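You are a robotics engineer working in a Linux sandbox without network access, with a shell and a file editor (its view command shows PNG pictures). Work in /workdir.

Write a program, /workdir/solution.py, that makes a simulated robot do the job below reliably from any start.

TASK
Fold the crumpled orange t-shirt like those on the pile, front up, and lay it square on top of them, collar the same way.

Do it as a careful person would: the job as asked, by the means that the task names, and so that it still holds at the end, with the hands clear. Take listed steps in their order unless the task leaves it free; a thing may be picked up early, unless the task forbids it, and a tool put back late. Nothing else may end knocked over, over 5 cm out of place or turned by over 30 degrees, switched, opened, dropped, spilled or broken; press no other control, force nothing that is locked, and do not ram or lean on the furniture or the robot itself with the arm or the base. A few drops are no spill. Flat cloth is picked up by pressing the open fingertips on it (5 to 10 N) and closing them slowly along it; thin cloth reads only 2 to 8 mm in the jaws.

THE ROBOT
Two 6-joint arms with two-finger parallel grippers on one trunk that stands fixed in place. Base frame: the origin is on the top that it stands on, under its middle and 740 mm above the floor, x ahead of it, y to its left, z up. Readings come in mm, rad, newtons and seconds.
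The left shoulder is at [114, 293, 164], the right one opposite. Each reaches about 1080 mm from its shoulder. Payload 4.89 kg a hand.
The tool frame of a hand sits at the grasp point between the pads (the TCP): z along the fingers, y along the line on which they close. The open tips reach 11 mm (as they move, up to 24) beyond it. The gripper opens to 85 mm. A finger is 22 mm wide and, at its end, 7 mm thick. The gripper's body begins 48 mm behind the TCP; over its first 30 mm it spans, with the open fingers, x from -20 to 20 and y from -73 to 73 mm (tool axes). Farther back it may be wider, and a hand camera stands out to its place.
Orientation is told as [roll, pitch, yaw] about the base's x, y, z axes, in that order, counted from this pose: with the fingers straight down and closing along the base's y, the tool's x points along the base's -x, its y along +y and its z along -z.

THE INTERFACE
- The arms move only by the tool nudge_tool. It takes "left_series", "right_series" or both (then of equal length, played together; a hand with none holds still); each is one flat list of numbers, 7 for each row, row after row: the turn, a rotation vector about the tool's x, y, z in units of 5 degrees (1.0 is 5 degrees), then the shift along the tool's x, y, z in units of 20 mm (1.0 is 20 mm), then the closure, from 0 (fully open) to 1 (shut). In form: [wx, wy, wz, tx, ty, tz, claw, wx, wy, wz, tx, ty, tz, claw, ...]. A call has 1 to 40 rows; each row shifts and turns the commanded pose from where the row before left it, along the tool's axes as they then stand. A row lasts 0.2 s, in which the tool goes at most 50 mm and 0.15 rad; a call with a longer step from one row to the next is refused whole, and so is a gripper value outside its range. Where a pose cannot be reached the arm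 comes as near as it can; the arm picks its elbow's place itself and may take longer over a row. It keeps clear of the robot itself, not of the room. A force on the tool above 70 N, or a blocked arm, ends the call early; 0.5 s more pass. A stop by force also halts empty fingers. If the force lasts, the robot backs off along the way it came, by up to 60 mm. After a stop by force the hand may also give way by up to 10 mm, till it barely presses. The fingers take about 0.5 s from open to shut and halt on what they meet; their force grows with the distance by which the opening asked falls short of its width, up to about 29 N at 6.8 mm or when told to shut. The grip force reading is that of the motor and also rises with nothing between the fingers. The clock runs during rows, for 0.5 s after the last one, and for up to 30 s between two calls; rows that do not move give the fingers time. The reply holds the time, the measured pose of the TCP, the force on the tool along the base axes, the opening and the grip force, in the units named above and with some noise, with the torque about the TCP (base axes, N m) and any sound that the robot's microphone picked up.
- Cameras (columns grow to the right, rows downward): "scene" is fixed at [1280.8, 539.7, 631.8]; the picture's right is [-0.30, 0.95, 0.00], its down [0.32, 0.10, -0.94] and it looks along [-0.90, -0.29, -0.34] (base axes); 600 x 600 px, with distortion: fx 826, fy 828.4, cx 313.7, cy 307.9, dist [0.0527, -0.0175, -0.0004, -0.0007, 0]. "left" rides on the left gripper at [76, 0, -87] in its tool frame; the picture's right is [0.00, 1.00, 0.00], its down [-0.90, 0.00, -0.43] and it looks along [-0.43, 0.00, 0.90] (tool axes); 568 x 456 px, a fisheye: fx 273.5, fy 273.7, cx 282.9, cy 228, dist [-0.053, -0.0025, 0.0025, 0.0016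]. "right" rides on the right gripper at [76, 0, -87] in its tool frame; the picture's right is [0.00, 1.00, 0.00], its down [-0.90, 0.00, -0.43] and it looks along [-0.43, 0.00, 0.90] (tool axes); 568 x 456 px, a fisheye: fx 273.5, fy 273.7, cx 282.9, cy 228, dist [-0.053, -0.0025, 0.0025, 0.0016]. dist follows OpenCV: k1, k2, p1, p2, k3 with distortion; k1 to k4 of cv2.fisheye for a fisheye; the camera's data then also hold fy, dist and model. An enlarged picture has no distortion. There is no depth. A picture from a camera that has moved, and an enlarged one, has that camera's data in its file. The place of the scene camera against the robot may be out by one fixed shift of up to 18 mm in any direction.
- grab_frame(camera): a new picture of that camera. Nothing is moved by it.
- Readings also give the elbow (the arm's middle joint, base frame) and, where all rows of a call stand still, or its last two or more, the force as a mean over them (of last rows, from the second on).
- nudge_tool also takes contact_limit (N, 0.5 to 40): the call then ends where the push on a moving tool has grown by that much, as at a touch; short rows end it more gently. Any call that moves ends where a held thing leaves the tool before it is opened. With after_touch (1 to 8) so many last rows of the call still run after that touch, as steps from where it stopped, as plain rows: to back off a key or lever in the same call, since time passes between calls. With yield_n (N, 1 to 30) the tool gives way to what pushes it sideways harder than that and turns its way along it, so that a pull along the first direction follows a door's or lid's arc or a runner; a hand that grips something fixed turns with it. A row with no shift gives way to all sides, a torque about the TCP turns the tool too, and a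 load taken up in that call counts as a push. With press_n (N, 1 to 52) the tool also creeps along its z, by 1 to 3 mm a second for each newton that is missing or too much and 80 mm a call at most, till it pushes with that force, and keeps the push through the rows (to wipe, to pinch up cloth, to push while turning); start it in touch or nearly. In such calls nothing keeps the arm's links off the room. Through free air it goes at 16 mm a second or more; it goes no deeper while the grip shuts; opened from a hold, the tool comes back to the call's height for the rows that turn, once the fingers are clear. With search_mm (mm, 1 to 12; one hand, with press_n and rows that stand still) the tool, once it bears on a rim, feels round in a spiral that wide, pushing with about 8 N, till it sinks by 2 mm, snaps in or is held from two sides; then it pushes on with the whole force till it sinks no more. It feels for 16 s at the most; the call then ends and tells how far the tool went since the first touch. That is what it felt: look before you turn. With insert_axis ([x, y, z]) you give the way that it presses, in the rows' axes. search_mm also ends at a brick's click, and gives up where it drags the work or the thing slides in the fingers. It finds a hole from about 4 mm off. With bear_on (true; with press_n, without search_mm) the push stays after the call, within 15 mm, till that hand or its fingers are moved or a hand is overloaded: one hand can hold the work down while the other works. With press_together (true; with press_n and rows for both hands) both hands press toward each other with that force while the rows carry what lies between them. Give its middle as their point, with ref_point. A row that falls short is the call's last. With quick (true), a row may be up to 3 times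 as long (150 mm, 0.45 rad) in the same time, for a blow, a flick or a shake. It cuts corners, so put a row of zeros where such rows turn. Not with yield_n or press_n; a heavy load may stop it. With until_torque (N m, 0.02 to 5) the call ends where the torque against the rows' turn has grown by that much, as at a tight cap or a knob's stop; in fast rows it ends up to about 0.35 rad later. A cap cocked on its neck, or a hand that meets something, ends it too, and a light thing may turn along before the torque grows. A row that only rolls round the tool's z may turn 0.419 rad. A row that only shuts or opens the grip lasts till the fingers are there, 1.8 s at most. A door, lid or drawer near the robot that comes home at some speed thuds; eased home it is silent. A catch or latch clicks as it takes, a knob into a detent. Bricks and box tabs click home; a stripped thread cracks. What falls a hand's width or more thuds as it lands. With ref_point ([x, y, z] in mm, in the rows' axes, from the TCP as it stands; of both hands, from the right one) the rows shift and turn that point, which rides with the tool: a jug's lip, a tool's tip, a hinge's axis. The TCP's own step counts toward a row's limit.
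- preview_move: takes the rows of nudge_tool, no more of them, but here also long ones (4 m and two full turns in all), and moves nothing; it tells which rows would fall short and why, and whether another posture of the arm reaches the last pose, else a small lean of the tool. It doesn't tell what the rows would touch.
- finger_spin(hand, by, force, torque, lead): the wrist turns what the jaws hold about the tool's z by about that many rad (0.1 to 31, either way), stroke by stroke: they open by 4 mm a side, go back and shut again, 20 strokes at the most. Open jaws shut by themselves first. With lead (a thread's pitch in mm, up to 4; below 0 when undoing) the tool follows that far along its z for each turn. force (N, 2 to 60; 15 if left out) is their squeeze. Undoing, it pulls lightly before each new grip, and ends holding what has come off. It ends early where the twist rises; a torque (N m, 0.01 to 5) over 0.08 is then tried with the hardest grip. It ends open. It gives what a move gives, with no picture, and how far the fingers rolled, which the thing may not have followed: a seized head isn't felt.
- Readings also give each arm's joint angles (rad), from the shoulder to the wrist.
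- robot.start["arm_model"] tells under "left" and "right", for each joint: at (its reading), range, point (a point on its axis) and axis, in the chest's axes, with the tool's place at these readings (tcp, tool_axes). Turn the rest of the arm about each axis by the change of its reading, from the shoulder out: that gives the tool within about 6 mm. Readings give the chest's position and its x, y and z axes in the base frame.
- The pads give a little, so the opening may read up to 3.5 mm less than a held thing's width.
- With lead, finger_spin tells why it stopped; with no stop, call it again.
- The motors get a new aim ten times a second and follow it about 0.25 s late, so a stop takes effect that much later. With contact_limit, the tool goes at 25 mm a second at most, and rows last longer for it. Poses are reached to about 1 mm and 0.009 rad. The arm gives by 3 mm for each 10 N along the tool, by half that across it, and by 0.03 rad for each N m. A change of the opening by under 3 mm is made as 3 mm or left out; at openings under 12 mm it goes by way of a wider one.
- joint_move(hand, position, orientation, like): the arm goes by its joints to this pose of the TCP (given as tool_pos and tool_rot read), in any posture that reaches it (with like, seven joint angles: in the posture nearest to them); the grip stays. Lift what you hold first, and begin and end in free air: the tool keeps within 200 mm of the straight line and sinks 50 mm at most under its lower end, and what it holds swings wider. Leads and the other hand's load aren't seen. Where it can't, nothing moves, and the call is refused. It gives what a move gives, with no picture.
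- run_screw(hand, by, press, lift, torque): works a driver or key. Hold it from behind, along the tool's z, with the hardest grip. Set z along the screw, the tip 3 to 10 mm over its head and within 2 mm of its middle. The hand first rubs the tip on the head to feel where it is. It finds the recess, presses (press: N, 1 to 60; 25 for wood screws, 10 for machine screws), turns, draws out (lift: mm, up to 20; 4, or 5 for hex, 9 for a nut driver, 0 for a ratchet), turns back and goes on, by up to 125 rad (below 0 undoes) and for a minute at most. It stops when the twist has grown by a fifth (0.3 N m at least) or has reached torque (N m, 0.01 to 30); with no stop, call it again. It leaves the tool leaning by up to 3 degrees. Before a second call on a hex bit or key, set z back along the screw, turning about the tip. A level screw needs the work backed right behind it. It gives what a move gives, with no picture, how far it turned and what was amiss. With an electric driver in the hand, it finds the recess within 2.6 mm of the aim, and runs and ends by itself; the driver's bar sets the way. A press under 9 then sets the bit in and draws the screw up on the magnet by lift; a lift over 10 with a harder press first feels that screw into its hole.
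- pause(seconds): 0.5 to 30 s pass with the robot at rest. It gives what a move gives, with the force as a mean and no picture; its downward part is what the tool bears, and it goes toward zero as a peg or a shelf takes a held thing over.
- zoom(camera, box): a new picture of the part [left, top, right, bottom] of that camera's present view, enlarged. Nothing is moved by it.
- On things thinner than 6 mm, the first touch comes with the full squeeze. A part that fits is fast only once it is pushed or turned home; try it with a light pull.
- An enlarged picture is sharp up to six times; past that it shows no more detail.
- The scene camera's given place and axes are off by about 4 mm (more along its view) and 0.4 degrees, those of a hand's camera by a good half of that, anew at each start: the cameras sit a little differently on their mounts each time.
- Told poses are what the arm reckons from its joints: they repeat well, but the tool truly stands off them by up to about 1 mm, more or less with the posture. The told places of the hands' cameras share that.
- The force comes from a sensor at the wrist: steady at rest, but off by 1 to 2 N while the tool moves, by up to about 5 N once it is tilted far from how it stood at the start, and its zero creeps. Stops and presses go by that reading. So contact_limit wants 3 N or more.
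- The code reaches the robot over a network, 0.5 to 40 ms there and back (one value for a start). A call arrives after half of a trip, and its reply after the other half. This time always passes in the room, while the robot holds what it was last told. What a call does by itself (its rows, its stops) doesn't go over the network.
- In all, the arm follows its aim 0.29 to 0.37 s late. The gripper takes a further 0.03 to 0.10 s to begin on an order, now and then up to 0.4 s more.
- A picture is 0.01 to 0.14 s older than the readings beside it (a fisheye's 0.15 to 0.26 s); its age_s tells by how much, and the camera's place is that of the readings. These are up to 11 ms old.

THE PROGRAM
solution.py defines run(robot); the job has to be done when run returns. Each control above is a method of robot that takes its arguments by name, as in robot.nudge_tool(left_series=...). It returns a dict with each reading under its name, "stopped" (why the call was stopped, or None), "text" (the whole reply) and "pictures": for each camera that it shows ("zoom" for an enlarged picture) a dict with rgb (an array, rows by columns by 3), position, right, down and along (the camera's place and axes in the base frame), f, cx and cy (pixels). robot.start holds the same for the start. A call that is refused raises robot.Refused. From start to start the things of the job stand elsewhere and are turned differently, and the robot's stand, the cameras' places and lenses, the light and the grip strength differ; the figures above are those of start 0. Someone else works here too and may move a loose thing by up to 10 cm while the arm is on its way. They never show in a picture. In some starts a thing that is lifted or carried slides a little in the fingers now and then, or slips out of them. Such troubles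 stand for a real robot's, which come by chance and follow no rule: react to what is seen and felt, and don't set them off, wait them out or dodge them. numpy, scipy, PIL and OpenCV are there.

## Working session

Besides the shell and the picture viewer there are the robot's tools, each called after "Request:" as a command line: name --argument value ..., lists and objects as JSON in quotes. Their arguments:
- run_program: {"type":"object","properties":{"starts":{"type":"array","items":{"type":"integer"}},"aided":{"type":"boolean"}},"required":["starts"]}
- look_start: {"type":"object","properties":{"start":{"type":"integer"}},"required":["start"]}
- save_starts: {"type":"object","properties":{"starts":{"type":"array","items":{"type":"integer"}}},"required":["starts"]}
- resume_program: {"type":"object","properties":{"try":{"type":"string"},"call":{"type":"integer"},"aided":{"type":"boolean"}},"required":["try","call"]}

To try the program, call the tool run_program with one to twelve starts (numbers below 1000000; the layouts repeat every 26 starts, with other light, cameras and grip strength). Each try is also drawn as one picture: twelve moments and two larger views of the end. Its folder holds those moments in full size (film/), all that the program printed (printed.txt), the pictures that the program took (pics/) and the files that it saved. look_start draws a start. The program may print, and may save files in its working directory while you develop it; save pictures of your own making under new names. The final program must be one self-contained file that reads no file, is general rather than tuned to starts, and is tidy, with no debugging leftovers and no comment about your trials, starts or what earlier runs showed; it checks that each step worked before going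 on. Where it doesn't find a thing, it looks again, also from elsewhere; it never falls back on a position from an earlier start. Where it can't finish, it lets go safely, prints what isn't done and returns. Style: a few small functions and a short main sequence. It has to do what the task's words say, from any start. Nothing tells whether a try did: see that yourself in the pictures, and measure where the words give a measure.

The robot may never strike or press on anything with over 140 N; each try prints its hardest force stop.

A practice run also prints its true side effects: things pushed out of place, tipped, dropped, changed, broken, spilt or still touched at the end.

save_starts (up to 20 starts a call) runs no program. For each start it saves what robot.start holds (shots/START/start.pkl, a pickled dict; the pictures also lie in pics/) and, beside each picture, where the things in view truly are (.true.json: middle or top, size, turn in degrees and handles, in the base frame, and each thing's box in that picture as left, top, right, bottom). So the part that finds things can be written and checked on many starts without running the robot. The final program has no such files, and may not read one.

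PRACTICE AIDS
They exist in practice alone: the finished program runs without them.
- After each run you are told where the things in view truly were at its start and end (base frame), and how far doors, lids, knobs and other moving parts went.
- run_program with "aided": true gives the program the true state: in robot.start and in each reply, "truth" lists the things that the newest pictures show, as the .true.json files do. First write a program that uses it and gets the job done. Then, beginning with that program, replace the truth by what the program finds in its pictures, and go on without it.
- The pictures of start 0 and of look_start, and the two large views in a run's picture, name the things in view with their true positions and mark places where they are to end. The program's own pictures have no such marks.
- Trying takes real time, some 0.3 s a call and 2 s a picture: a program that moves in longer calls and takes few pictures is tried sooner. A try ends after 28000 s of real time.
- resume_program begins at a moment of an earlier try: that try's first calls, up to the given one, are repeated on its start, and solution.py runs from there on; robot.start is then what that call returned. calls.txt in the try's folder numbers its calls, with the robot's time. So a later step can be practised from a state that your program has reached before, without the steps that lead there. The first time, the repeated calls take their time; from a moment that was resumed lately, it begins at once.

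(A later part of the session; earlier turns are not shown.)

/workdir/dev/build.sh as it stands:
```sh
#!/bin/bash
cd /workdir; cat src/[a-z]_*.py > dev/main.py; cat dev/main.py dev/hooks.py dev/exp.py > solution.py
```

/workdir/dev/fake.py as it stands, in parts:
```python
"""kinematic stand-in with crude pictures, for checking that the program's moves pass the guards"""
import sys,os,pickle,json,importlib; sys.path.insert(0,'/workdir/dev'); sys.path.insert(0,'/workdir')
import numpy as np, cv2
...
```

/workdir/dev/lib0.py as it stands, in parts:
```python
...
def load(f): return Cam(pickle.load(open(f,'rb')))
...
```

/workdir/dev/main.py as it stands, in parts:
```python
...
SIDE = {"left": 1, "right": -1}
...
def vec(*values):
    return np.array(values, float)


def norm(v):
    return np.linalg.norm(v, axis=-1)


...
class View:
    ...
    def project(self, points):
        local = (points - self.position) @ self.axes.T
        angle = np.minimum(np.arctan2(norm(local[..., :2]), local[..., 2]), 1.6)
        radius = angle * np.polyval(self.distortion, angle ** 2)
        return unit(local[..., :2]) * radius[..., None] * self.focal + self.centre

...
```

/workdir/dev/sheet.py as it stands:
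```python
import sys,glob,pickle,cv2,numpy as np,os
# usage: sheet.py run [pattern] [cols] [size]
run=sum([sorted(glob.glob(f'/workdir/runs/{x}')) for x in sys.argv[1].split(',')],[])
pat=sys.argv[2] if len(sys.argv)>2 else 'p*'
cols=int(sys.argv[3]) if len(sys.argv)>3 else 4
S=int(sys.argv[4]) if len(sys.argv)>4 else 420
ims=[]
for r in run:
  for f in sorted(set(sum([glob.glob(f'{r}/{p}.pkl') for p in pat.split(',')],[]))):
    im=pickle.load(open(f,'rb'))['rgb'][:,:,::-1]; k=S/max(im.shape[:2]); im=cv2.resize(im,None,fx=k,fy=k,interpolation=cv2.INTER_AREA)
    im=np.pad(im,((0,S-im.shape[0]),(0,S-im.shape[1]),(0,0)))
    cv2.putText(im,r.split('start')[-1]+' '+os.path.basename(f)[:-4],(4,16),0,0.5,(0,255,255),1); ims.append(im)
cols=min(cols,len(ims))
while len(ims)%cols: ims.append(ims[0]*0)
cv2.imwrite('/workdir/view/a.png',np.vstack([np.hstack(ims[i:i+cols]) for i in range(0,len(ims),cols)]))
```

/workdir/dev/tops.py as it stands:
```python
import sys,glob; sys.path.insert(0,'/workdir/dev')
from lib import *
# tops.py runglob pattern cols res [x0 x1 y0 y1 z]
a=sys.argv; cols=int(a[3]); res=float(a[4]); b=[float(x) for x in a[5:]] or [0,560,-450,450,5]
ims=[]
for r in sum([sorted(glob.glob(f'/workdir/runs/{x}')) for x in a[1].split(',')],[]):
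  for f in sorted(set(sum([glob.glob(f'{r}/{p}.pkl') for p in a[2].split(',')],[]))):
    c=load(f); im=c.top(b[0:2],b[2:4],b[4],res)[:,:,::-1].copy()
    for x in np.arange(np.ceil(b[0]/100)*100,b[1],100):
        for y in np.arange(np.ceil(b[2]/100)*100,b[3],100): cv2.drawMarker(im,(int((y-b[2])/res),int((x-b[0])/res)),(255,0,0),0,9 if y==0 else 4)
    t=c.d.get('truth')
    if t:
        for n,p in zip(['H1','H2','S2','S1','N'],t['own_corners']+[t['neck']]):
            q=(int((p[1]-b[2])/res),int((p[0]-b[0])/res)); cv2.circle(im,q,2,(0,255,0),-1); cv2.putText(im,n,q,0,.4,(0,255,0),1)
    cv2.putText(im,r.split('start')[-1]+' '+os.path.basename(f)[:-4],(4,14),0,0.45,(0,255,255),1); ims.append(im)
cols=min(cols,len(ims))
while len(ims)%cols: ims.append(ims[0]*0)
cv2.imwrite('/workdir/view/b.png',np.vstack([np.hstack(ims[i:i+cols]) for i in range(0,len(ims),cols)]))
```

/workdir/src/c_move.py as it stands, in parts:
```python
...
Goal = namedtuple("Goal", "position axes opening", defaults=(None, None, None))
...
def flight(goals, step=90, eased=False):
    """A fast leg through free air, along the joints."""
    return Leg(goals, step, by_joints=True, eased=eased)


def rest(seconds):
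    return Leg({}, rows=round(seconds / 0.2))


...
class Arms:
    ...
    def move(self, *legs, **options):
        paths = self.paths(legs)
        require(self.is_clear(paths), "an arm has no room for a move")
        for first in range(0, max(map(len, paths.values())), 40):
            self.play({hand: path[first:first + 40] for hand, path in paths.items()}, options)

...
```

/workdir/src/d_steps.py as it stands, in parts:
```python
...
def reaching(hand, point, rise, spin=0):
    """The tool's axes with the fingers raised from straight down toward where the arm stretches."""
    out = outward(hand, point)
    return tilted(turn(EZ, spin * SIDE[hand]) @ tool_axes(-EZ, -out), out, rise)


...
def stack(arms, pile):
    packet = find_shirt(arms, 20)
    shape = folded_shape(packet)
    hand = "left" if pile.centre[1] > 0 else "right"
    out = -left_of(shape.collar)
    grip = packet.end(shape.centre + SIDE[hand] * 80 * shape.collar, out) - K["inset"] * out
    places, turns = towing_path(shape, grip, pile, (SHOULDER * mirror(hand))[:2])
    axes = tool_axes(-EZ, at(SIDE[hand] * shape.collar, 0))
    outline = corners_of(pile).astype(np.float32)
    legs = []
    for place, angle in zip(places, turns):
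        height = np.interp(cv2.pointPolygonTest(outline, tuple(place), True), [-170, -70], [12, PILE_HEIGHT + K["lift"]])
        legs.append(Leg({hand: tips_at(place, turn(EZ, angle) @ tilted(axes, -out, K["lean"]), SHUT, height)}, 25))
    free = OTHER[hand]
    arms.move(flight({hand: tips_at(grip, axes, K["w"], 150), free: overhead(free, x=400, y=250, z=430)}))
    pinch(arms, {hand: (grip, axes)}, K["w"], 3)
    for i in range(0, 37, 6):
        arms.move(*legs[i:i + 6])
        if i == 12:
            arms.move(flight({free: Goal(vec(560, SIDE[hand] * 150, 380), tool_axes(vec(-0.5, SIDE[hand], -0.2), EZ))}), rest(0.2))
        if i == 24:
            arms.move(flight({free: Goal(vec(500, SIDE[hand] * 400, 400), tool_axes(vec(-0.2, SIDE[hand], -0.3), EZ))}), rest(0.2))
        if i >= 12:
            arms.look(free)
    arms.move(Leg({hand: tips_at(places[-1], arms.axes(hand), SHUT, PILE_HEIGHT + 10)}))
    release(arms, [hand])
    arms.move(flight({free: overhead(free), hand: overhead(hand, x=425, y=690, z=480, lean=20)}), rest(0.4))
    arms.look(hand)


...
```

```bash
cd /workdir && python - <<'E'
p='src/d_steps.py'; s=open(p).read()
a=s.index('        if i == 12:'); b=s.index('        if i >= 12:')
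s=s[:a]+'''        if i in (12, 24):
            post = vec(*((480, SIDE[hand] * 230, 330) if i == 12 else (470, SIDE[hand] * 420, 330)))
            arms.move(flight({free: Goal(post, reaching(free, post, 48))}), rest(0.2))
'''+s[b:]
open(p,'w').write(s)
E
bash dev/build.sh; python dev/fake.py 26 10 1 8 11 19 4 | cut -c1-420; sed -n '/== stack/,$p' /tmp/f_start26/log.txt | cut -c1-150;  sed -n '/== stack/,$p' /tmp/f_start10/log.txt | grep 'mv' | cut -c1-150
```

```text
26 410 stack END 150.4
10 465 stack END 150.8
1 465 stack END 150.8
8 410 stack END 149.8
11 685 stack END 153.8
19 365 stack END 150.2
4 315 stack END 152.2
== stack
  #79 mv10 t=124.6 r=4 L[380 190 430] F[0. 0. 0.] w85.0 R[ 380 -190  430] F[0. 0. 0.] w85.0  
  #80 p32 left
  #81 p33 right
  folded_shape -> Rectangle(centre=([256.7, 77. ]), collar=([-0., 1.]), length=356.3, width=282.9)
  #82 mv5 t=126.2 r=4 L[376 159 170] F[0. 0. 0.] w50.0 R[ 400 -250  430] F[0. 0. 0.] w85.0  
  #83 mv5 t=127.8 r=4 L[376 159  28] F[0. 0. 0.] w50.0  
  #84 mv6 t=129.6 r=4 L[376 159  28] F[0. 0. 0.] w4  
  #85 mv7 t=131.6 r=4 L[408 273  31] F[0. 0. 0.] w4  
  #86 mv6 t=133.4 r=4 L[407 407  31] F[0. 0. 0.] w4  
  #87 mv6 t=135.2 r=4 L[386 538  80] F[0. 0. 0.] w4  
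  #88 mv8 t=137.4 r=4 R[480 230 330] F[0. 0. 0.] w85.0  
  #89 p34 right
  #90 mv6 t=139.2 r=4 L[338 662  80] F[0. 0. 0.] w4  
  #91 p35 right
  #92 mv6 t=141.0 r=4 L[259 772  80] F[0. 0. 0.] w4  
  #93 mv4 t=142.4 r=4 R[470 420 330] F[0. 0. 0.] w85.0  
  #94 p36 right
  #95 mv6 t=144.2 r=4 L[145 851  80] F[0. 0. 0.] w4  
  #96 p37 right
  #97 mv1 t=145.0 r=4 L[123 860  80] F[0. 0. 0.] w4  
  #98 p38 right
  #99 mv1 t=145.8 r=4 L[123 860  68] F[0. 0. 0.] w4  
  #100 mv7 t=147.8 r=4 L[123 895 158] F[0. 0. 0.] w40.0  
  #101 mv10 t=150.4 r=4 L[425 690 480] F[0. 0. 0.] w85.0 R[ 380 -190  430] F[0. 0. 0.] w85.0  
  #102 p39 left
END 150.4
  #79 mv9 t=125.0 r=3 L[380 190 430] F[0. 0. 0.] w85.0 R[ 380 -190  430] F[0. 0. 0.] w85.0  
  #82 mv5 t=126.6 r=4 L[412 158 170] F[0. 0. 0.] w50.0 R[ 400 -250  430] F[0. 0. 0.] w85.0  
  #83 mv5 t=128.2 r=4 L[412 158  28] F[0. 0. 0.] w50.0  
  #84 mv6 t=130.0 r=4 L[412 158  28] F[0. 0. 0.] w4  
  #85 mv7 t=132.0 r=4 L[444 275  31] F[0. 0. 0.] w4  
  #86 mv6 t=133.8 r=4 L[447 409  31] F[0. 0. 0.] w4  
  #87 mv6 t=135.6 r=4 L[432 542  80] F[0. 0. 0.] w4  
  #88 mv8 t=137.8 r=4 R[480 230 330] F[0. 0. 0.] w85.0  
  #90 mv6 t=139.6 r=4 L[392 669  80] F[0. 0. 0.] w4  
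  #92 mv6 t=141.4 r=4 L[317 780  80] F[0. 0. 0.] w4  
  #93 mv4 t=142.8 r=4 R[470 420 330] F[0. 0. 0.] w85.0  
  #95 mv6 t=144.6 r=4 L[202 854  80] F[0. 0. 0.] w4  
  #97 mv1 t=145.4 r=4 L[179 861  80] F[0. 0. 0.] w4  
  #99 mv1 t=146.2 r=4 L[179 861  68] F[0. 0. 0.] w4  
  #100 mv7 t=148.2 r=4 L[179 895 158] F[0. 0. 0.] w40.0  
  #101 mv10 t=150.8 r=4 L[425 690 480] F[0. 0. 0.] w85.0 R[ 380 -190  430] F[0. 0. 0.] w85.0  
```

Request:
run_program --starts '[1008,26,18,10,14,1015,1,8,17,27,1006,11]' --aided true

```text
start 1008: the program ran to its end; ended at 153 s after 81 calls; force stops 0; side effects: none; picture: runs/011_start1008/film.png
truly, at the start (base frame, mm): orange t-shirt middle [269.0, 92.0, 41.0], its own corners (two of the hem, then the upper outer ends) [[306.0, 89.0, 2.0], [368.0, 160.0, 2.0], [243.0, 146.0, 1.0], [380.0, -7.0, 1.0]], the middle of its top edge [259.0, 96.0, 3.0], 14% lying open
truly, at the end (base frame, mm): orange t-shirt middle [324.0, -92.0, 27.0], its own corners (two of the hem, then the upper outer ends) [[396.0, -44.0, 2.0], [364.0, -252.0, 2.0], [347.0, -189.0, 26.0], [247.0, -98.0, 14.0]], the middle of its top edge [429.0, 15.0, 3.0], 19% lying open
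truly, parts that move: lunch box lid turns from 0 (shut) to 105 (open) degrees: -0 at the start, -0 to -0 on the way, -0 at the end

start 26: the program ran to its end; ended at 37 s after 24 calls; force stops 0; side effects: ww tee is still touched; picture: runs/011_start26/film.png
truly, at the start (base frame, mm): orange t-shirt middle [235.0, 122.0, 41.0], its own corners (two of the hem, then the upper outer ends) [[269.0, 109.0, 2.0], [349.0, 159.0, 2.0], [225.0, 181.0, 1.0], [313.0, -5.0, 1.0]], the middle of its top edge [226.0, 129.0, 3.0], 14% lying open
truly, at the end (base frame, mm): orange t-shirt middle [316.0, 85.0, 688.0], its own corners (two of the hem, then the upper outer ends) [[316.0, 75.0, 569.0], [237.0, 93.0, 342.0], [386.0, 76.0, 404.0], [329.0, 109.0, 1013.0]], the middle of its top edge [314.0, 151.0, 713.0], 9% lying open

start 18: the program ran to its end; ended at 70 s after 44 calls; force stops 0; side effects: ww tee is still touched; picture: runs/011_start18/film.png
truly, at the start (base frame, mm): orange t-shirt middle [210.0, 135.0, 41.0], its own corners (two of the hem, then the upper outer ends) [[241.0, 114.0, 2.0], [330.0, 145.0, 2.0], [214.0, 194.0, 1.0], [258.0, -7.0, 1.0]], the middle of its top edge [204.0, 143.0, 3.0], 14% lying open; folded orange t-shirt middle [212.0, 724.0, 29.0], turned 91.0 degrees; folded orange t-shirt middle [194.0, 719.0, 9.0], turned 89.0 degrees
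truly, at the end (base frame, mm): orange t-shirt middle [173.0, 217.0, 30.0], its own corners (two of the hem, then the upper outer ends) [[264.0, 39.0, 2.0], [87.0, 43.0, 14.0], [294.0, 94.0, 7.0], [206.0, 320.0, 1.0]], the middle of its top edge [205.0, 290.0, 1.0], 22% lying open
truly, parts that move: lunch box lid turns from 0 (shut) to 105 (open) degrees: -0 at the start, -0 to -0 on the way, -0 at the end

start 10: the program ran to its end; ended at 90 s after 49 calls; force stops 0; side effects: ww tee is still touched; picture: runs/011_start10/film.png
truly, at the start (base frame, mm): orange t-shirt middle [196.0, -7.0, 41.0], its own corners (two of the hem, then the upper outer ends) [[232.0, -17.0, 2.0], [306.0, 43.0, 2.0], [180.0, 50.0, 1.0], [289.0, -124.0, 1.0]], the middle of its top edge [187.0, -2.0, 3.0], 14% lying open
truly, at the end (base frame, mm): orange t-shirt middle [243.0, 85.0, 13.0], its own corners (two of the hem, then the upper outer ends) [[212.0, 112.0, 13.0], [176.0, -307.0, 115.0], [197.0, 184.0, 1.0], [483.0, 242.0, -96.0]], the middle of its top edge [209.0, 362.0, 2.0], 42% lying open; lunch box lid middle [-152.0, -389.0, 67.0], turned to -0.0 degrees (shut 0.0, open 105.0); lunch box middle [-155.0, -390.0, 22.0], turned 102.0 degrees
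truly, parts that move: lunch box lid turns from 0 (shut) to 105 (open) degrees: -0 at the start, -0 to -0 on the way, -0 at the end

start 14: the program ran to its end; ended at 134 s after 77 calls; force stops 0; side effects: ww tee is still touched; picture: runs/011_start14/film.png
truly, at the start (base frame, mm): orange t-shirt middle [178.0, 135.0, 41.0], its own corners (two of the hem, then the upper outer ends) [[212.0, 122.0, 2.0], [292.0, 172.0, 2.0], [168.0, 194.0, 1.0], [256.0, 8.0, 1.0]], the middle of its top edge [169.0, 142.0, 3.0], 14% lying open; folded orange t-shirt middle [212.0, 724.0, 29.0], turned 91.0 degrees; folded orange t-shirt middle [194.0, 719.0, 9.0], turned 89.0 degrees
truly, at the end (base frame, mm): orange t-shirt middle [267.0, -1.0, 16.0], its own corners (two of the hem, then the upper outer ends) [[214.0, -43.0, 1.0], [315.0, -19.0, 1.0], [210.0, 73.0, 15.0], [329.0, 68.0, 10.0]], the middle of its top edge [242.0, 188.0, 2.0], 27% lying open; lunch box lid middle [-202.0, -339.0, 67.0], turned to -0.0 degrees (shut 0.0, open 105.0); lunch box middle [-205.0, -340.0, 22.0], turned 102.0 degrees
truly, parts that move: lunch box lid turns from 0 (shut) to 105 (open) degrees: -0 at the start, -0 to -0 on the way, -0 at the end

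start 1015: the program ran to its end; ended at 140 s after 81 calls; force stops 0; side effects: none; picture: runs/011_start1015/film.png
truly, at the start (base frame, mm): orange t-shirt middle [245.0, 21.0, 41.0], its own corners (two of the hem, then the upper outer ends) [[281.0, 12.0, 2.0], [353.0, 74.0, 2.0], [227.0, 77.0, 1.0], [342.0, -94.0, 1.0]], the middle of its top edge [236.0, 26.0, 3.0], 14% lying open
truly, at the end (base frame, mm): orange t-shirt middle [287.0, 100.0, 14.0], its own corners (two of the hem, then the upper outer ends) [[198.0, 167.0, 2.0], [348.0, 165.0, 2.0], [290.0, 199.0, 1.0], [201.0, 203.0, 1.0]], the middle of its top edge [304.0, 280.0, 2.0], 33% lying open
truly, parts that move: lunch box lid turns from 0 (shut) to 105 (open) degrees: -0 at the start, -0 to -0 on the way, -0 at the end

start 1: the program ran to its end; ended at 178 s after 102 calls; force stops 0; side effects: none; picture: runs/011_start1/film.png
truly, at the start (base frame, mm): orange t-shirt middle [245.0, 20.0, 41.0], its own corners (two of the hem, then the upper outer ends) [[281.0, 12.0, 2.0], [353.0, 74.0, 2.0], [227.0, 77.0, 1.0], [342.0, -94.0, 1.0]], the middle of its top edge [236.0, 26.0, 3.0], 14% lying open
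truly, at the end (base frame, mm): orange t-shirt middle [402.0, 784.0, -29.0], its own corners (two of the hem, then the upper outer ends) [[510.0, 773.0, -342.0], [504.0, 834.0, -301.0], [347.0, 661.0, 47.0], [482.0, 653.0, -5.0]], the middle of its top edge [152.0, 767.0, 41.0], 22% lying open
truly, parts that move: lunch box lid turns from 0 (shut) to 105 (open) degrees: -0 at the start, -0 to -0 on the way, -0 at the end

start 8: the program ran to its end; ended at 31 s after 24 calls; force stops 0; side effects: ww tee is still touched; picture: runs/011_start8/film.png
truly, at the start (base frame, mm): orange t-shirt middle [185.0, 113.0, 41.0], its own corners (two of the hem, then the upper outer ends) [[220.0, 103.0, 2.0], [295.0, 160.0, 2.0], [170.0, 171.0, 1.0], [274.0, -7.0, 1.0]], the middle of its top edge [176.0, 119.0, 3.0], 14% lying open; folded orange t-shirt middle [211.0, 724.0, 29.0], turned 91.0 degrees
truly, at the end (base frame, mm): orange t-shirt middle [310.0, 85.0, 686.0], its own corners (two of the hem, then the upper outer ends) [[314.0, 81.0, 568.0], [239.0, 98.0, 342.0], [387.0, 70.0, 405.0], [323.0, 109.0, 1017.0]], the middle of its top edge [320.0, 143.0, 711.0], 9% lying open

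start 17: the program ran to its end; ended at 141 s after 81 calls; force stops 0; side effects: none; picture: runs/011_start17/film.png
truly, at the start (base frame, mm): orange t-shirt middle [225.0, 95.0, 41.0], its own corners (two of the hem, then the upper outer ends) [[259.0, 79.0, 2.0], [341.0, 126.0, 2.0], [219.0, 154.0, 1.0], [296.0, -36.0, 1.0]], the middle of its top edge [217.0, 102.0, 3.0], 14% lying open
truly, at the end (base frame, mm): orange t-shirt middle [293.0, 92.0, 15.0], its own corners (two of the hem, then the upper outer ends) [[168.0, 138.0, 1.0], [333.0, 154.0, 4.0], [271.0, 195.0, 10.0], [234.0, 186.0, 5.0]], the middle of its top edge [322.0, 266.0, 2.0], 32% lying open
truly, parts that move: lunch box lid turns from 0 (shut) to 105 (open) degrees: -0 at the start, -0 to -0 on the way, -0 at the end

start 27: the program ran to its end; ended at 92 s after 47 calls; force stops 0; side effects: ww tee is still touched; picture: runs/011_start27/film.png
truly, at the start (base frame, mm): orange t-shirt middle [245.0, 21.0, 41.0], its own corners (two of the hem, then the upper outer ends) [[281.0, 12.0, 2.0], [353.0, 74.0, 2.0], [227.0, 77.0, 1.0], [342.0, -94.0, 1.0]], the middle of its top edge [236.0, 26.0, 3.0], 14% lying open
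truly, at the end (base frame, mm): orange t-shirt middle [231.0, 78.0, 11.0], its own corners (two of the hem, then the upper outer ends) [[182.0, 119.0, 34.0], [273.0, -295.0, 16.0], [173.0, 138.0, 1.0], [481.0, 286.0, -27.0]], the middle of its top edge [177.0, 330.0, 2.0], 38% lying open; lunch box lid middle [-152.0, -339.0, 67.0], turned to -0.0 degrees (shut 0.0, open 105.0); lunch box middle [-155.0, -340.0, 22.0], turned 102.0 degrees; folded orange t-shirt middle [244.0, 719.0, 9.0], turned 89.0 degrees; folded orange t-shirt middle [261.0, 724.0, 29.0], turned 91.0 degrees
truly, parts that move: lunch box lid turns from 0 (shut) to 105 (open) degrees: -0 at the start, -0 to -0 on the way, -0 at the end

start 1006: the program ran to its end; ended at 127 s after 75 calls; force stops 0; side effects: ww tee is still touched; picture: runs/011_start1006/film.png
truly, at the start (base frame, mm): orange t-shirt middle [210.0, 135.0, 41.0], its own corners (two of the hem, then the upper outer ends) [[241.0, 114.0, 2.0], [330.0, 145.0, 2.0], [214.0, 194.0, 1.0], [258.0, -7.0, 1.0]], the middle of its top edge [204.0, 143.0, 3.0], 14% lying open; folded orange t-shirt middle [211.0, 724.0, 29.0], turned 91.0 degrees; folded orange t-shirt middle [194.0, 719.0, 9.0], turned 89.0 degrees
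truly, at the end (base frame, mm): orange t-shirt middle [264.0, 123.0, 92.0], its own corners (two of the hem, then the upper outer ends) [[178.0, 73.0, 2.0], [300.0, 13.0, 21.0], [141.0, 118.0, 25.0], [208.0, 115.0, 1.0]], the middle of its top edge [363.0, 243.0, 4.0], 16% lying open
truly, parts that move: lunch box lid turns from 0 (shut) to 105 (open) degrees: -0 at the start, -0 to -0 on the way, -0 at the end

start 11: the program ran to its end; ended at 22 s after 16 calls; force stops 0; side effects: none; picture: runs/011_start11/film.png
truly, at the start (base frame, mm): orange t-shirt middle [187.0, -9.0, 41.0], its own corners (two of the hem, then the upper outer ends) [[149.0, -10.0, 2.0], [96.0, -87.0, 2.0], [218.0, -59.0, 1.0], [65.0, 78.0, 1.0]], the middle of its top edge [197.0, -11.0, 3.0], 14% lying open; lunch box lid middle [552.0, 390.0, 67.0], turned to -0.0 degrees (shut 0.0, open 105.0); lunch box middle [555.0, 390.0, 22.0], turned -78.0 degrees
truly, at the end (base frame, mm): orange t-shirt middle [186.0, -9.0, 41.0], its own corners (two of the hem, then the upper outer ends) [[149.0, -10.0, 2.0], [96.0, -87.0, 2.0], [218.0, -59.0, 1.0], [64.0, 79.0, 1.0]], the middle of its top edge [197.0, -11.0, 3.0], 14% lying open
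truly, parts that move: lunch box lid turns from 0 (shut) to 105 (open) degrees: -0 at the start, -0 to -0 on the way, -0 at the end
```

```bash
cd /workdir; for r in runs/011_*; do echo "## $r $(head -1 $r/log.txt | cut -c1-60)"; grep -E '!!|stretch ->|side_line|folded_shape' $r/log.txt | tail -n +2 | cut -c1-170 | sed 's/Rectangle//;s/  */ /g' | tr '\n' ';'; echo; done; python dev/tops.py '011_*' 'p*left_lay_open,p*left_take_shoulder' 6 2.8
```

```text
## runs/011_start1 {'h': 285, 'lift': 22, 'rho': 122, 'lean': 0, 'w': 50, 'inse
 stretch -> 787.9; stretch -> 632.7; side_line -> {'left': ([431.1, 274.2]), 'right': ([ 383.7, -184.3])}; stretch -> 535.4; side_line -> {'left': ([369.7, 290. ]), 'right': ([ 378.8, -316. ])}; stretch -> 672.6; folded_shape -> (centre=([300., 4.]), collar=([-0., -1.]), length=676.0, width=276.0); folded_shape -> (centre=([300.3, 54.6]), collar=([-0., 1.]), length=338.8, width=291.9);
## runs/011_start10 {'h': 285, 'lift': 22, 'rho': 122, 'lean': 35, 'w': 50, 'ins
 stretch -> 797.2; stretch -> 646.0; side_line -> {'left': ([456.5, 243.2]), 'right': ([ 193.1, -287.2])}; !! a move was stopped: stopped in row 3 (left hand): the held thing left the tool; the commanded pose is now the measured one;
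## runs/011_start1006 {'h': 260, 'lift': 22, 'rho': 122, 'lean': 0, 'w': 50, 'inse
 stretch -> 753.4; stretch -> 622.9; side_line -> {'left': ([402.7, 271.8]), 'right': ([355.6, 29.3])}; stretch -> 302.8; side_line -> {'left': ([305.2, 176. ]), 'right': ([ 348.7, -226.2])}; stretch -> 480.0; folded_shape -> (centre=([255. , -49.2]), collar=([-0., -1.]), length=591.3, width=278.0); !! an arm has no room for a move ('left', 'table', 39, '10/11', array([ 364.6, -176.9, 40. ]), array([1. , 0.9, 1. , 1.4, 1.9, 1.1])) ('right', 'joint', -999, '10/11';
## runs/011_start1008 {'h': 285, 'lift': 22, 'rho': 122, 'lean': 0, 'w': 50, 'inse
 stretch -> 785.8; stretch -> 636.1; side_line -> {'left': ([453.3, 228.6]), 'right': ([ 130.9, -227.2])}; stretch -> 680.9; side_line -> {'left': ([314.7, 267. ]), 'right': ([ 404.6, -114.3])}; stretch -> 442.6; folded_shape -> (centre=([316.7, 6.1]), collar=([-0.1, 1. ]), length=509.4, width=239.1); !! no stripes show on the folded shirt; shape = folded_shape(packet); File "solution.py", line 288, in folded_shape;
## runs/011_start1015 {'h': 305, 'lift': 22, 'rho': 122, 'lean': 35, 'w': 50, 'ins
 stretch -> 803.4; stretch -> 645.6; side_line -> {'left': ([449.4, 294. ]), 'right': ([ 436.2, -258. ])}; stretch -> 620.3; side_line -> {'left': ([384.5, 300. ]), 'right': ([ 375.4, -292. ])}; stretch -> 641.0; folded_shape -> (centre=([294.7, 13. ]), collar=([ 0., -1.]), length=668.9, width=274.9); folded_shape -> (centre=([271.8, 108. ]), collar=([-1., -0.]), length=358.9, width=350.0); !! an arm has no room for a move ('left', 'back', -99, '4/5', array([188.1, 247.8, 170.4]), array([ 0.3, -0.9, 2.5, 1.6, 1.6, 0.3])) ('right', 'fore', 84, '4/5', ar;
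## runs/011_start11 {'h': 305, 'lift': 22, 'rho': 122, 'lean': 35, 'w': 50, 'ins
 !! the shirt slipped out of the hand;
## runs/011_start14 {'h': 260, 'lift': 22, 'rho': 122, 'lean': 0, 'w': 50, 'inse
 stretch -> 778.9; stretch -> 622.9; side_line -> {'left': ([383.2, 330. ]), 'right': ([ 390.6, -246. ])}; stretch -> 638.1; side_line -> {'left': ([282.7, 282. ]), 'right': ([ 264.1, -308.1])}; stretch -> 637.8; folded_shape -> (centre=([263., 16.]), collar=([-0., -1.]), length=672.0, width=274.0); !! an arm has no room for a move ('left', 'joint', -999, '6/7', array([ 423.2, -176.6, 116.4]), array([0.8, nan, nan, nan, 1.4, 0.9])) ('right', 'upper', 10, '4/7', ar;
## runs/011_start17 {'h': 305, 'lift': 22, 'rho': 122, 'lean': 0, 'w': 50, 'inse
 stretch -> 773.3; stretch -> 641.1; side_line -> {'left': ([451.3, 300. ]), 'right': ([ 440.8, -250. ])}; stretch -> 619.5; side_line -> {'left': ([389.6, 293.9]), 'right': ([ 374.2, -298. ])}; stretch -> 649.1; folded_shape -> (centre=([294.3, 10.2]), collar=([ 0., -1.]), length=676.9, width=284.5); folded_shape -> (centre=([273.4, 98.3]), collar=([-1., 0.]), length=353.7, width=342.6); !! an arm has no room for a move ('left', 'back', -73, '4/5', array([195.2, 226.1, 170.4]), array([ 0.4, -0.8, 2.5, 1.7, 1.6, 0.3])) ('right', 'fore', 84, '4/5', ar;
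## runs/011_start18 {'h': 305, 'lift': 22, 'rho': 122, 'lean': 0, 'w': 50, 'inse
 stretch -> 778.1; stretch -> 572.7; side_line -> {'left': ([166.4, 374.4]), 'right': ([217.4, 47.8])}; !! an arm has no room for a move ('left', 'back', -21, '5/10', array([168.5, 360.9, 123.4]), array([ 0.4, -0.6, 2.6, 1.6, 2.1, -0.8])) ('right', 'mast', 59, '8/10', ;
## runs/011_start26 {'h': 260, 'lift': 22, 'rho': 122, 'lean': 35, 'w': 50, 'ins
 !! an arm has no room for a move ('right', 'foot', -6, '2/3', array([204.2, -63.8, 328.7]), array([ 0.5, -0.4, 2.9, 3.9, 1.1, -0. ])) ('between', np.float64(332.5250;
## runs/011_start27 {'h': 285, 'lift': 22, 'rho': 122, 'lean': 35, 'w': 50, 'ins
 stretch -> 811.7; stretch -> 640.3; side_line -> {'left': ([253.6, 328.1]), 'right': ([ 218.8, -249.9])}; !! an arm has no room for a move ('left', 'back', -5, '3/11', array([253.2, 314.7, 200. ]), array([ 0.4, -0.5, 2.4, 1.6, 2.1, -1.2])) ('right', 'back', 4, '3/11', ar;
## runs/011_start8 {'h': 260, 'lift': 22, 'rho': 122, 'lean': 35, 'w': 50, 'ins
 !! an arm has no room for a move ('right', 'foot', -18, '2/3', array([202.6, -67.1, 326.3]), array([ 0.4, -0.5, 2.9, 3.9, 1. , -0.1])) ('between', np.float64(335.744;
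```

View /workdir/view/b.png

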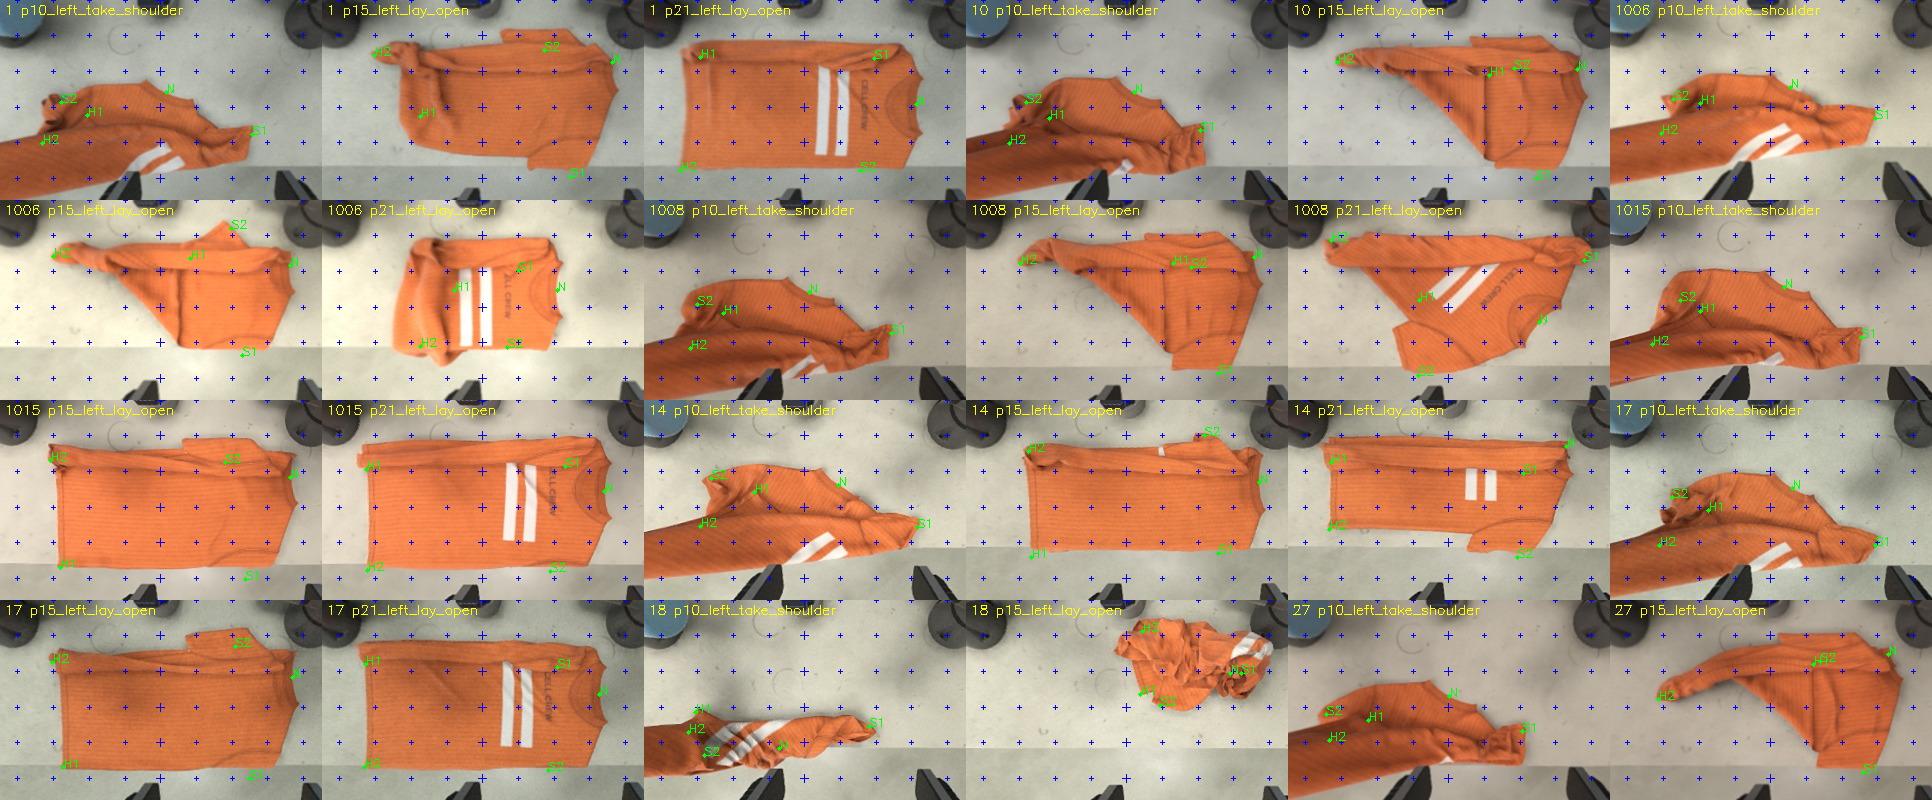

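```bash
cd /workdir && python dev/sheet.py '011_start1008,011_start10,011_start1015,011_start18' 'p09*,p11*,p12*,p13*' 8 240; cp view/a.png view/c.png; python - <<'E'
import pickle,glob,cv2,numpy as np,sys
sys.path.insert(0,'dev')
from lib import *
ims=[]
for k in (1008,10,1015,18):
  for p in ('p09','p12','p13'):
    f=glob.glob(f'runs/011_start{k}/{p}*')[0]; c=load(f); 
    if 'scene' not in f: ims.append(np.zeros((300,300,3),np.uint8)); continue
    q=np.array([c.project(np.array([330.,y,z])) for y in(-450,450) for z in (0,700)]); m=q.mean(0); r=np.ptp(q,axis=0).max()/2
    M=np.array([[150/r,0,150-150/r*m[0]],[0,150/r,150-150/r*m[1]]]); im=cv2.warpAffine(c.d['rgb'][:,:,::-1],M,(300,300),flags=cv2.INTER_CUBIC); cv2.putText(im,f'{k} {p}',(4,16),0,.5,(0,255,255)); ims.append(im)
cv2.imwrite('view/a.png',np.vstack([np.hstack(ims[i:i+6]) for i in (0,6)]))
E
python dev/tops.py '011_start1,011_start1015,011_start17,011_start14' 'p*left_fold_half,p*left_stack' 4 2.2; sed -n '/== pick_up/,/== lay_open/p' runs/011_start1008/log.txt | cut -c1-170 | grep -v right$
```

```text
== pick_up
  #8 mv9 t=8.4 r=21 L[380 190 430] F[ 0.1 -0.2  0.2] w85.2 R[ 379 -190  429] F[ 0.1 -0.4 -0.8] w85.2 
  #9 p04 left [[306, 89, 2], [368, 160, 2], [243, 146, 1], [380, -7, 1], [259, 96, 3]] 125.0
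  loose_tip -> ('left', ([366.8, -18.1]), [([[ 0.9, -0.4, 0. ], [-0.4, -0.9, 0. ], [ 0. , 0. , -1. ]]), ([[ 0.9, -0.4, 0.2], [-0.4, -0.9, -0.1], [ 0.2, 0. , -1. ]]), ([[ 
  #11 mv3 t=10.0 r=27 R[ 450 -400  401] F[-0.1  0.  -0.5] w85.2 
  #12 mv11 t=12.8 r=30 L[367 -18 206] F[0.4 0.2 0. ] w70.4 
  #13 mv6 t=14.7 r=33 L[367 -18  21] F[0.2 0.  0.5] w70.4 
  #14 mv6 t=21.8 r=148 L[367 -18  25] F[-0.2  0.3  0.2] w6.4 
  #15 mv4 t=23.3 r=172 L[366 -18 175] F[ 0.2 -0.6 -0.5] w6.4 
  pick_up -> left
  #16 mv29 t=29.8 r=284 L[ 300  118 1020] F[ 2.6 -4.4 -1.2] w6.4 R[441 -74 334] F[-1.9 -2.2 -0.5] w85.2 
== take_lowest_corner
  #17 mv2 t=30.9 r=297 R[441 -76 333] F[-1.7 -1.2 -0.5] w85.2 
  #19 mv3 t=32.2 r=316 R[ 333 -118  333] F[-0.8 -1.2 -0.2] w85.2 
  lowest_corner -> [260. 171.1 296.2]
  #21 mv11 t=35.2 r=351 R[202  76 260] F[-0.6 -1.1  0.9] w85.2 
  lowest_corner -> [263.4 162.8 296.2]
  #23 mv4 t=36.8 r=371 R[264 163 296] F[-1.5 -1.5  0.4] w85.2 
  #24 mv3 t=38.8 r=393 R[263 163 305] F[-1.4 -1.3 -0.1] w2.4 
  #25 mv16 t=42.7 r=475 L[300 362 619] F[ 0.2 -1.2  0.6] w6.0 R[ 300 -364  620] F[-0.4  1.4 -1.5] w2.4 
  #26 mv14 t=45.3 r=503 L[300 392 618] F[-0.7 -2.6  0. ] w6.0 R[ 300 -394  619] F[ 0.8  2.1 -1.6] w2.4 stopped in row 10 (left hand): the force on the tool changed by as 
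  stretch -> 785.8
== take_shoulder
  #27 mv20 t=50.0 r=566 L[400 398  52] F[ 0.1 -3.   2.1] w4.8 R[ 400 -300  402] F[ 0.1  1.8 -2.9] w2.4 
  #28 p09 scene [[360, -115, 6], [416, -319, 398], [334, -227, 1], [398, 404, 24], [244, 91, 2]] 427.0
  #29 mv7 t=52.1 r=597 L[399 415 148] F[ 0.3 -0.1  0.5] w40.0 
  #30 mv8 t=54.4 r=618 L[340 131 401] F[-0.5  0.1 -0.1] w85.2 
  #31 p10 left [[319, -228, 6], [415, -320, 398], [293, -299, 1], [373, 244, 9], [258, 12, 2]] 428.0
  #32 mv9 t=57.1 r=645 L[247 -95  27] F[-0.1 -0.8  0.9] w45.2 
  #33 p11 scene [[319, -228, 6], [415, -320, 398], [293, -299, 1], [373, 244, 9], [258, 12, 2]] 428.0
  #34 mv6 t=59.7 r=680 L[249 -94  27] F[-1.1  0.8  4.4] w4.0 
  #35 mv15 t=63.6 r=737 L[329 285 608] F[ 0.7 -1.1 -0.2] w4.0 R[ 330 -284  610] F[ 0.3  0.2 -1.4] w2.4 
  #36 p12 scene [[293, 161, 542], [345, -305, 607], [301, 164, 377], [316, 262, 137], [355, 306, 514]] 635.0
  #37 mv19 t=66.3 r=770 L[330 319 608] F[ 0.3 -3.6 -0.2] w4.0 R[ 330 -317  610] F[ 0.2  2.2 -1.2] w2.4 stopped in row 11 (left hand): the force on the tool changed by as 
  #38 p13 scene [[308, 146, 581], [346, -336, 608], [309, 162, 406], [366, 254, 137], [346, 336, 510]] 635.0
  stretch -> 636.1
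== lay_open
```

View /workdir/view/a.png

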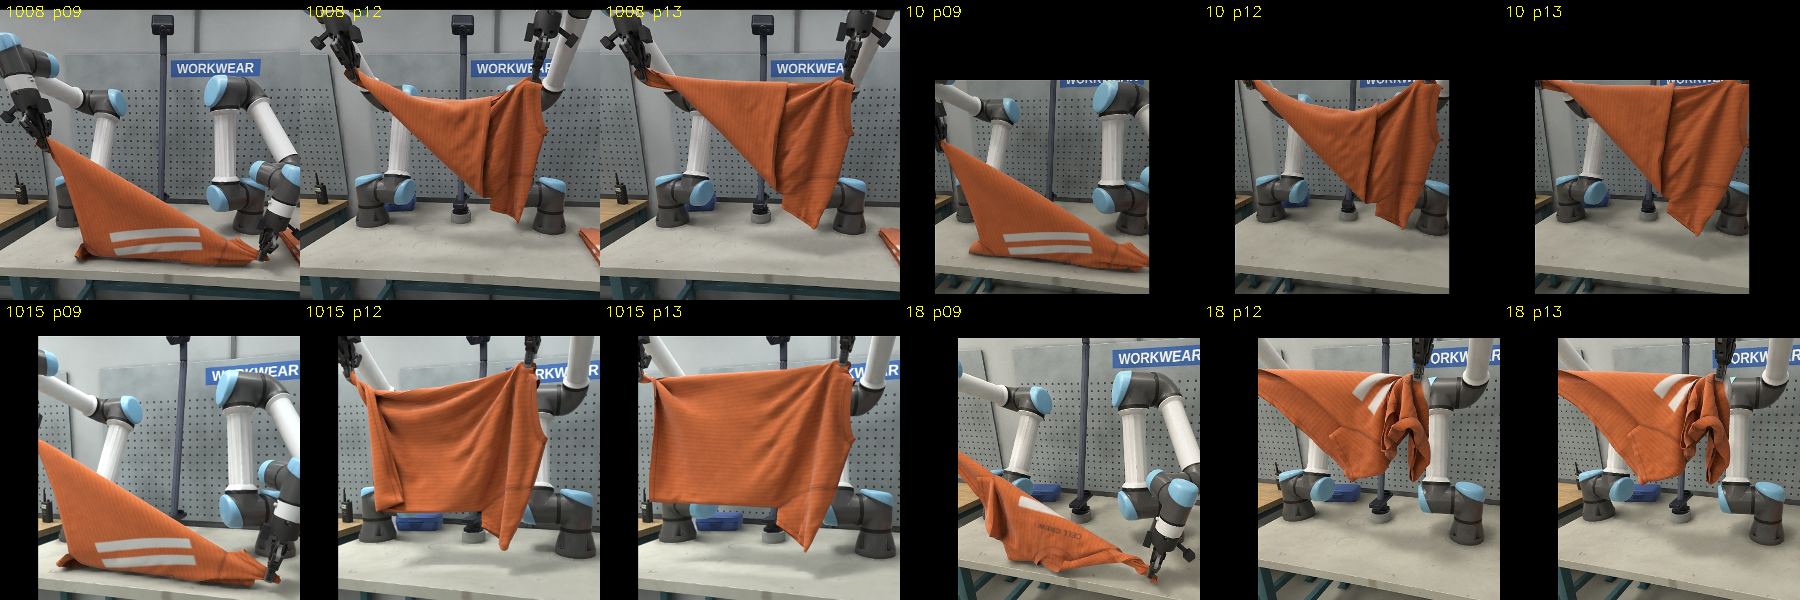

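View /workdir/view/b.png

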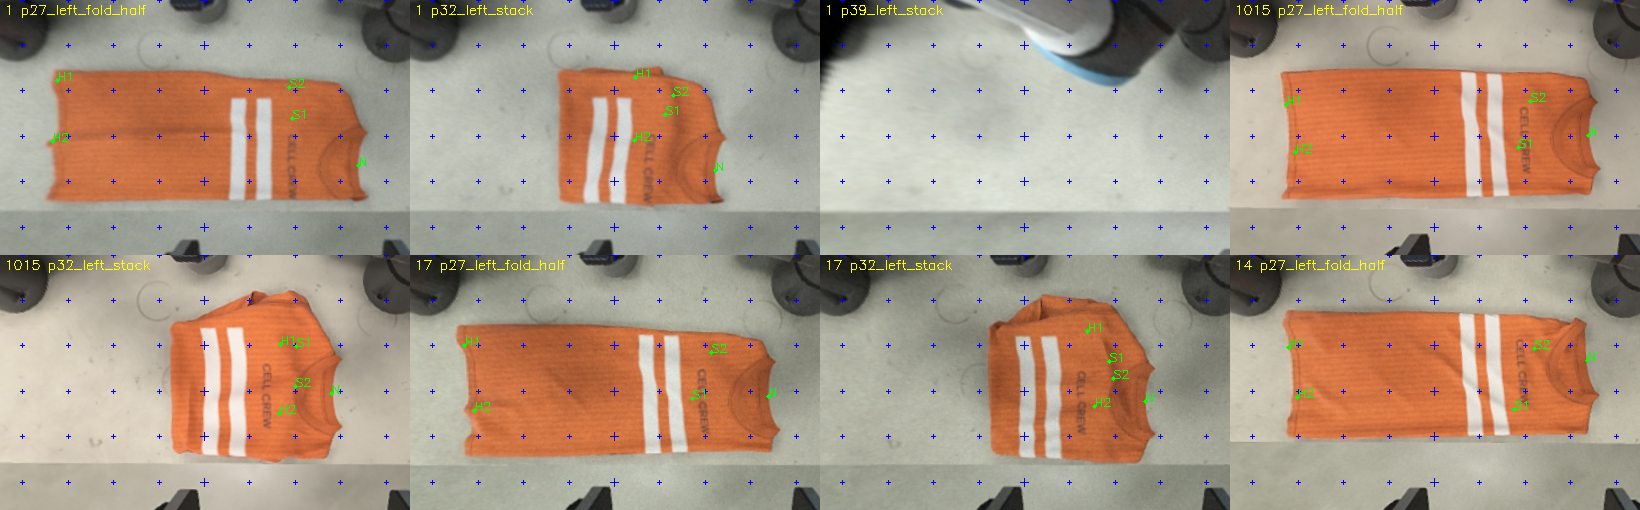

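```bash
cd /workdir && cat > dev/zs.py <<'E'
import pickle,glob,cv2,numpy as np,sys,os
sys.path.insert(0,'/workdir/dev')
from lib import *
# zs.py runglobs patterns cols size x y z radius : crops round a point
a=sys.argv; cols=int(a[3]); S=int(a[4]); P=np.array([float(v) for v in a[5:8]]); R=float(a[8]); ims=[]
for r in sum([sorted(glob.glob(f'/workdir/runs/{x}')) for x in a[1].split(',')],[]):
  for f in sorted(set(sum([glob.glob(f'{r}/{p}.pkl') for p in a[2].split(',')],[]))):
    c=load(f); m=c.project(P); k=S/2/(np.arctan(R/np.linalg.norm(P-c.p))*c.d['f'])
    im=cv2.warpAffine(c.d['rgb'][:,:,::-1],np.array([[k,0,S/2-k*m[0]],[0,k,S/2-k*m[1]]]),(S,S),flags=cv2.INTER_CUBIC)
    if c.A[1][2]>0.3: im=im[::-1,::-1].copy()
    cv2.putText(im,os.path.basename(r).replace('start','')+' '+os.path.basename(f)[:3],(4,16),0,.5,(0,255,255)); ims.append(im)
cols=min(cols,len(ims))
while len(ims)%cols: ims.append(ims[0]*0)
cv2.imwrite('/workdir/view/a.png',np.vstack([np.hstack(ims[i:i+cols]) for i in range(0,len(ims),cols)]))
E
python dev/zs.py '011_start1' 'p3[4-9]*' 6 300 300 620 30 380; cp view/a.png view/c.png; python dev/zs.py '011_start1015' 'p*scene_fold_half' 3 520 300 130 130 330; sed -n '/== fold_sides/,/== stack/p' runs/011_start1015/log.txt | cut -c1-150 | grep -v right$
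```

```text
== fold_sides
  #61 mv11 t=110.5 r=1198 L[332 304 608] F[ 0.1 -1.3 -0.8] w3.1 R[ 328 -302  608] F[-0.4 -0.2 -1.7] w3.1 
  #62 p24 scene [[255, -331, 252], [331, -304, 496], [335, 217, 373], [261, 184, 134], [322, 331, 467]] 604.0
  #63 mv19 t=112.5 r=1215 L[334 321 608] F[ 0.  -3.4 -1. ] w3.1 R[ 328 -320  608] F[-0.3  2.7 -0.9] w3.1 stopped in row 7 (right hand): the force on t
  #64 p25 scene [[315, -331, 247], [334, -310, 492], [347, 207, 386], [312, 180, 134], [334, 338, 465]] 604.0
  stretch -> 641.0
  #65 mv27 t=118.8 r=1275 L[432 319  32] F[-0.8 -1.6 -2.6] w3.1 R[ 432 -320   32] F[-0.3  3.1  0.1] w3.1 
  #66 p26 scene [[223, -336, 2], [326, -323, 2], [224, 209, 19], [326, 181, 1], [302, 335, 2]] 28.0
  #67 mv7 t=121.0 r=1296 L[470 319 118] F[-1.3  2.8 -3.4] w39.9 R[ 470 -320  118] F[-0.3  0.4  0. ] w39.5 
== fold_half
  #68 mv8 t=123.3 r=1298 L[381 190 430] F[-0.2  0.6 -1.7] w85.0 R[ 380 -191  430] F[ 0.1 -0.2 -0.3] w85.0 
  #69 p27 left [[230, -326, 2], [336, -305, 2], [223, 212, 19], [325, 184, 1], [299, 338, 2]] 26.0
  folded_shape -> Rectangle(centre=([294.7, 13. ]), collar=([ 0., -1.]), length=668.9, width=274.9)
  #71 mv9 t=126.3 r=1312 L[416  -3  30] F[-1.1  1.8 -0.4] w45.1 R[192  -2  30] F[-0.2 -0.1  0.5] w45.1 
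  #72 p29 scene [[230, -326, 2], [336, -305, 2], [223, 212, 19], [325, 184, 1], [299, 338, 2]] 26.0
  #73 mv6 t=129.4 r=1357 L[416  -2  30] F[0.2 0.5 6.8] w4.5 R[194  -3  30] F[ 0.8 -0.8  6.2] w3.1 
  #74 mv11 t=132.3 r=1392 L[414 268 302] F[-1.6  1.4 -2.9] w3.8 R[190 268 301] F[-0.1 -0.3 -1. ] w3.1 
  #75 p30 scene [[213, 208, 2], [344, 214, 2], [245, 291, 41], [195, 264, 9], [311, 334, 2]] 297.0
  #76 mv13 t=135.7 r=1433 L[416 -61  41] F[-2.2  4.2 -2.8] w3.8 R[196 -62  41] F[-1.  -0.1 -0.3] w3.1 
  #77 p31 scene [[198, 167, 2], [348, 165, 2], [290, 198, 1], [201, 202, 1], [304, 280, 2]] 50.0
  #78 mv7 t=137.8 r=1450 L[437 -93 127] F[-1.4  3.3 -3.5] w40.2 R[216 -95 126] F[-0.8 -0.3 -0.7] w39.9 
== stack
```

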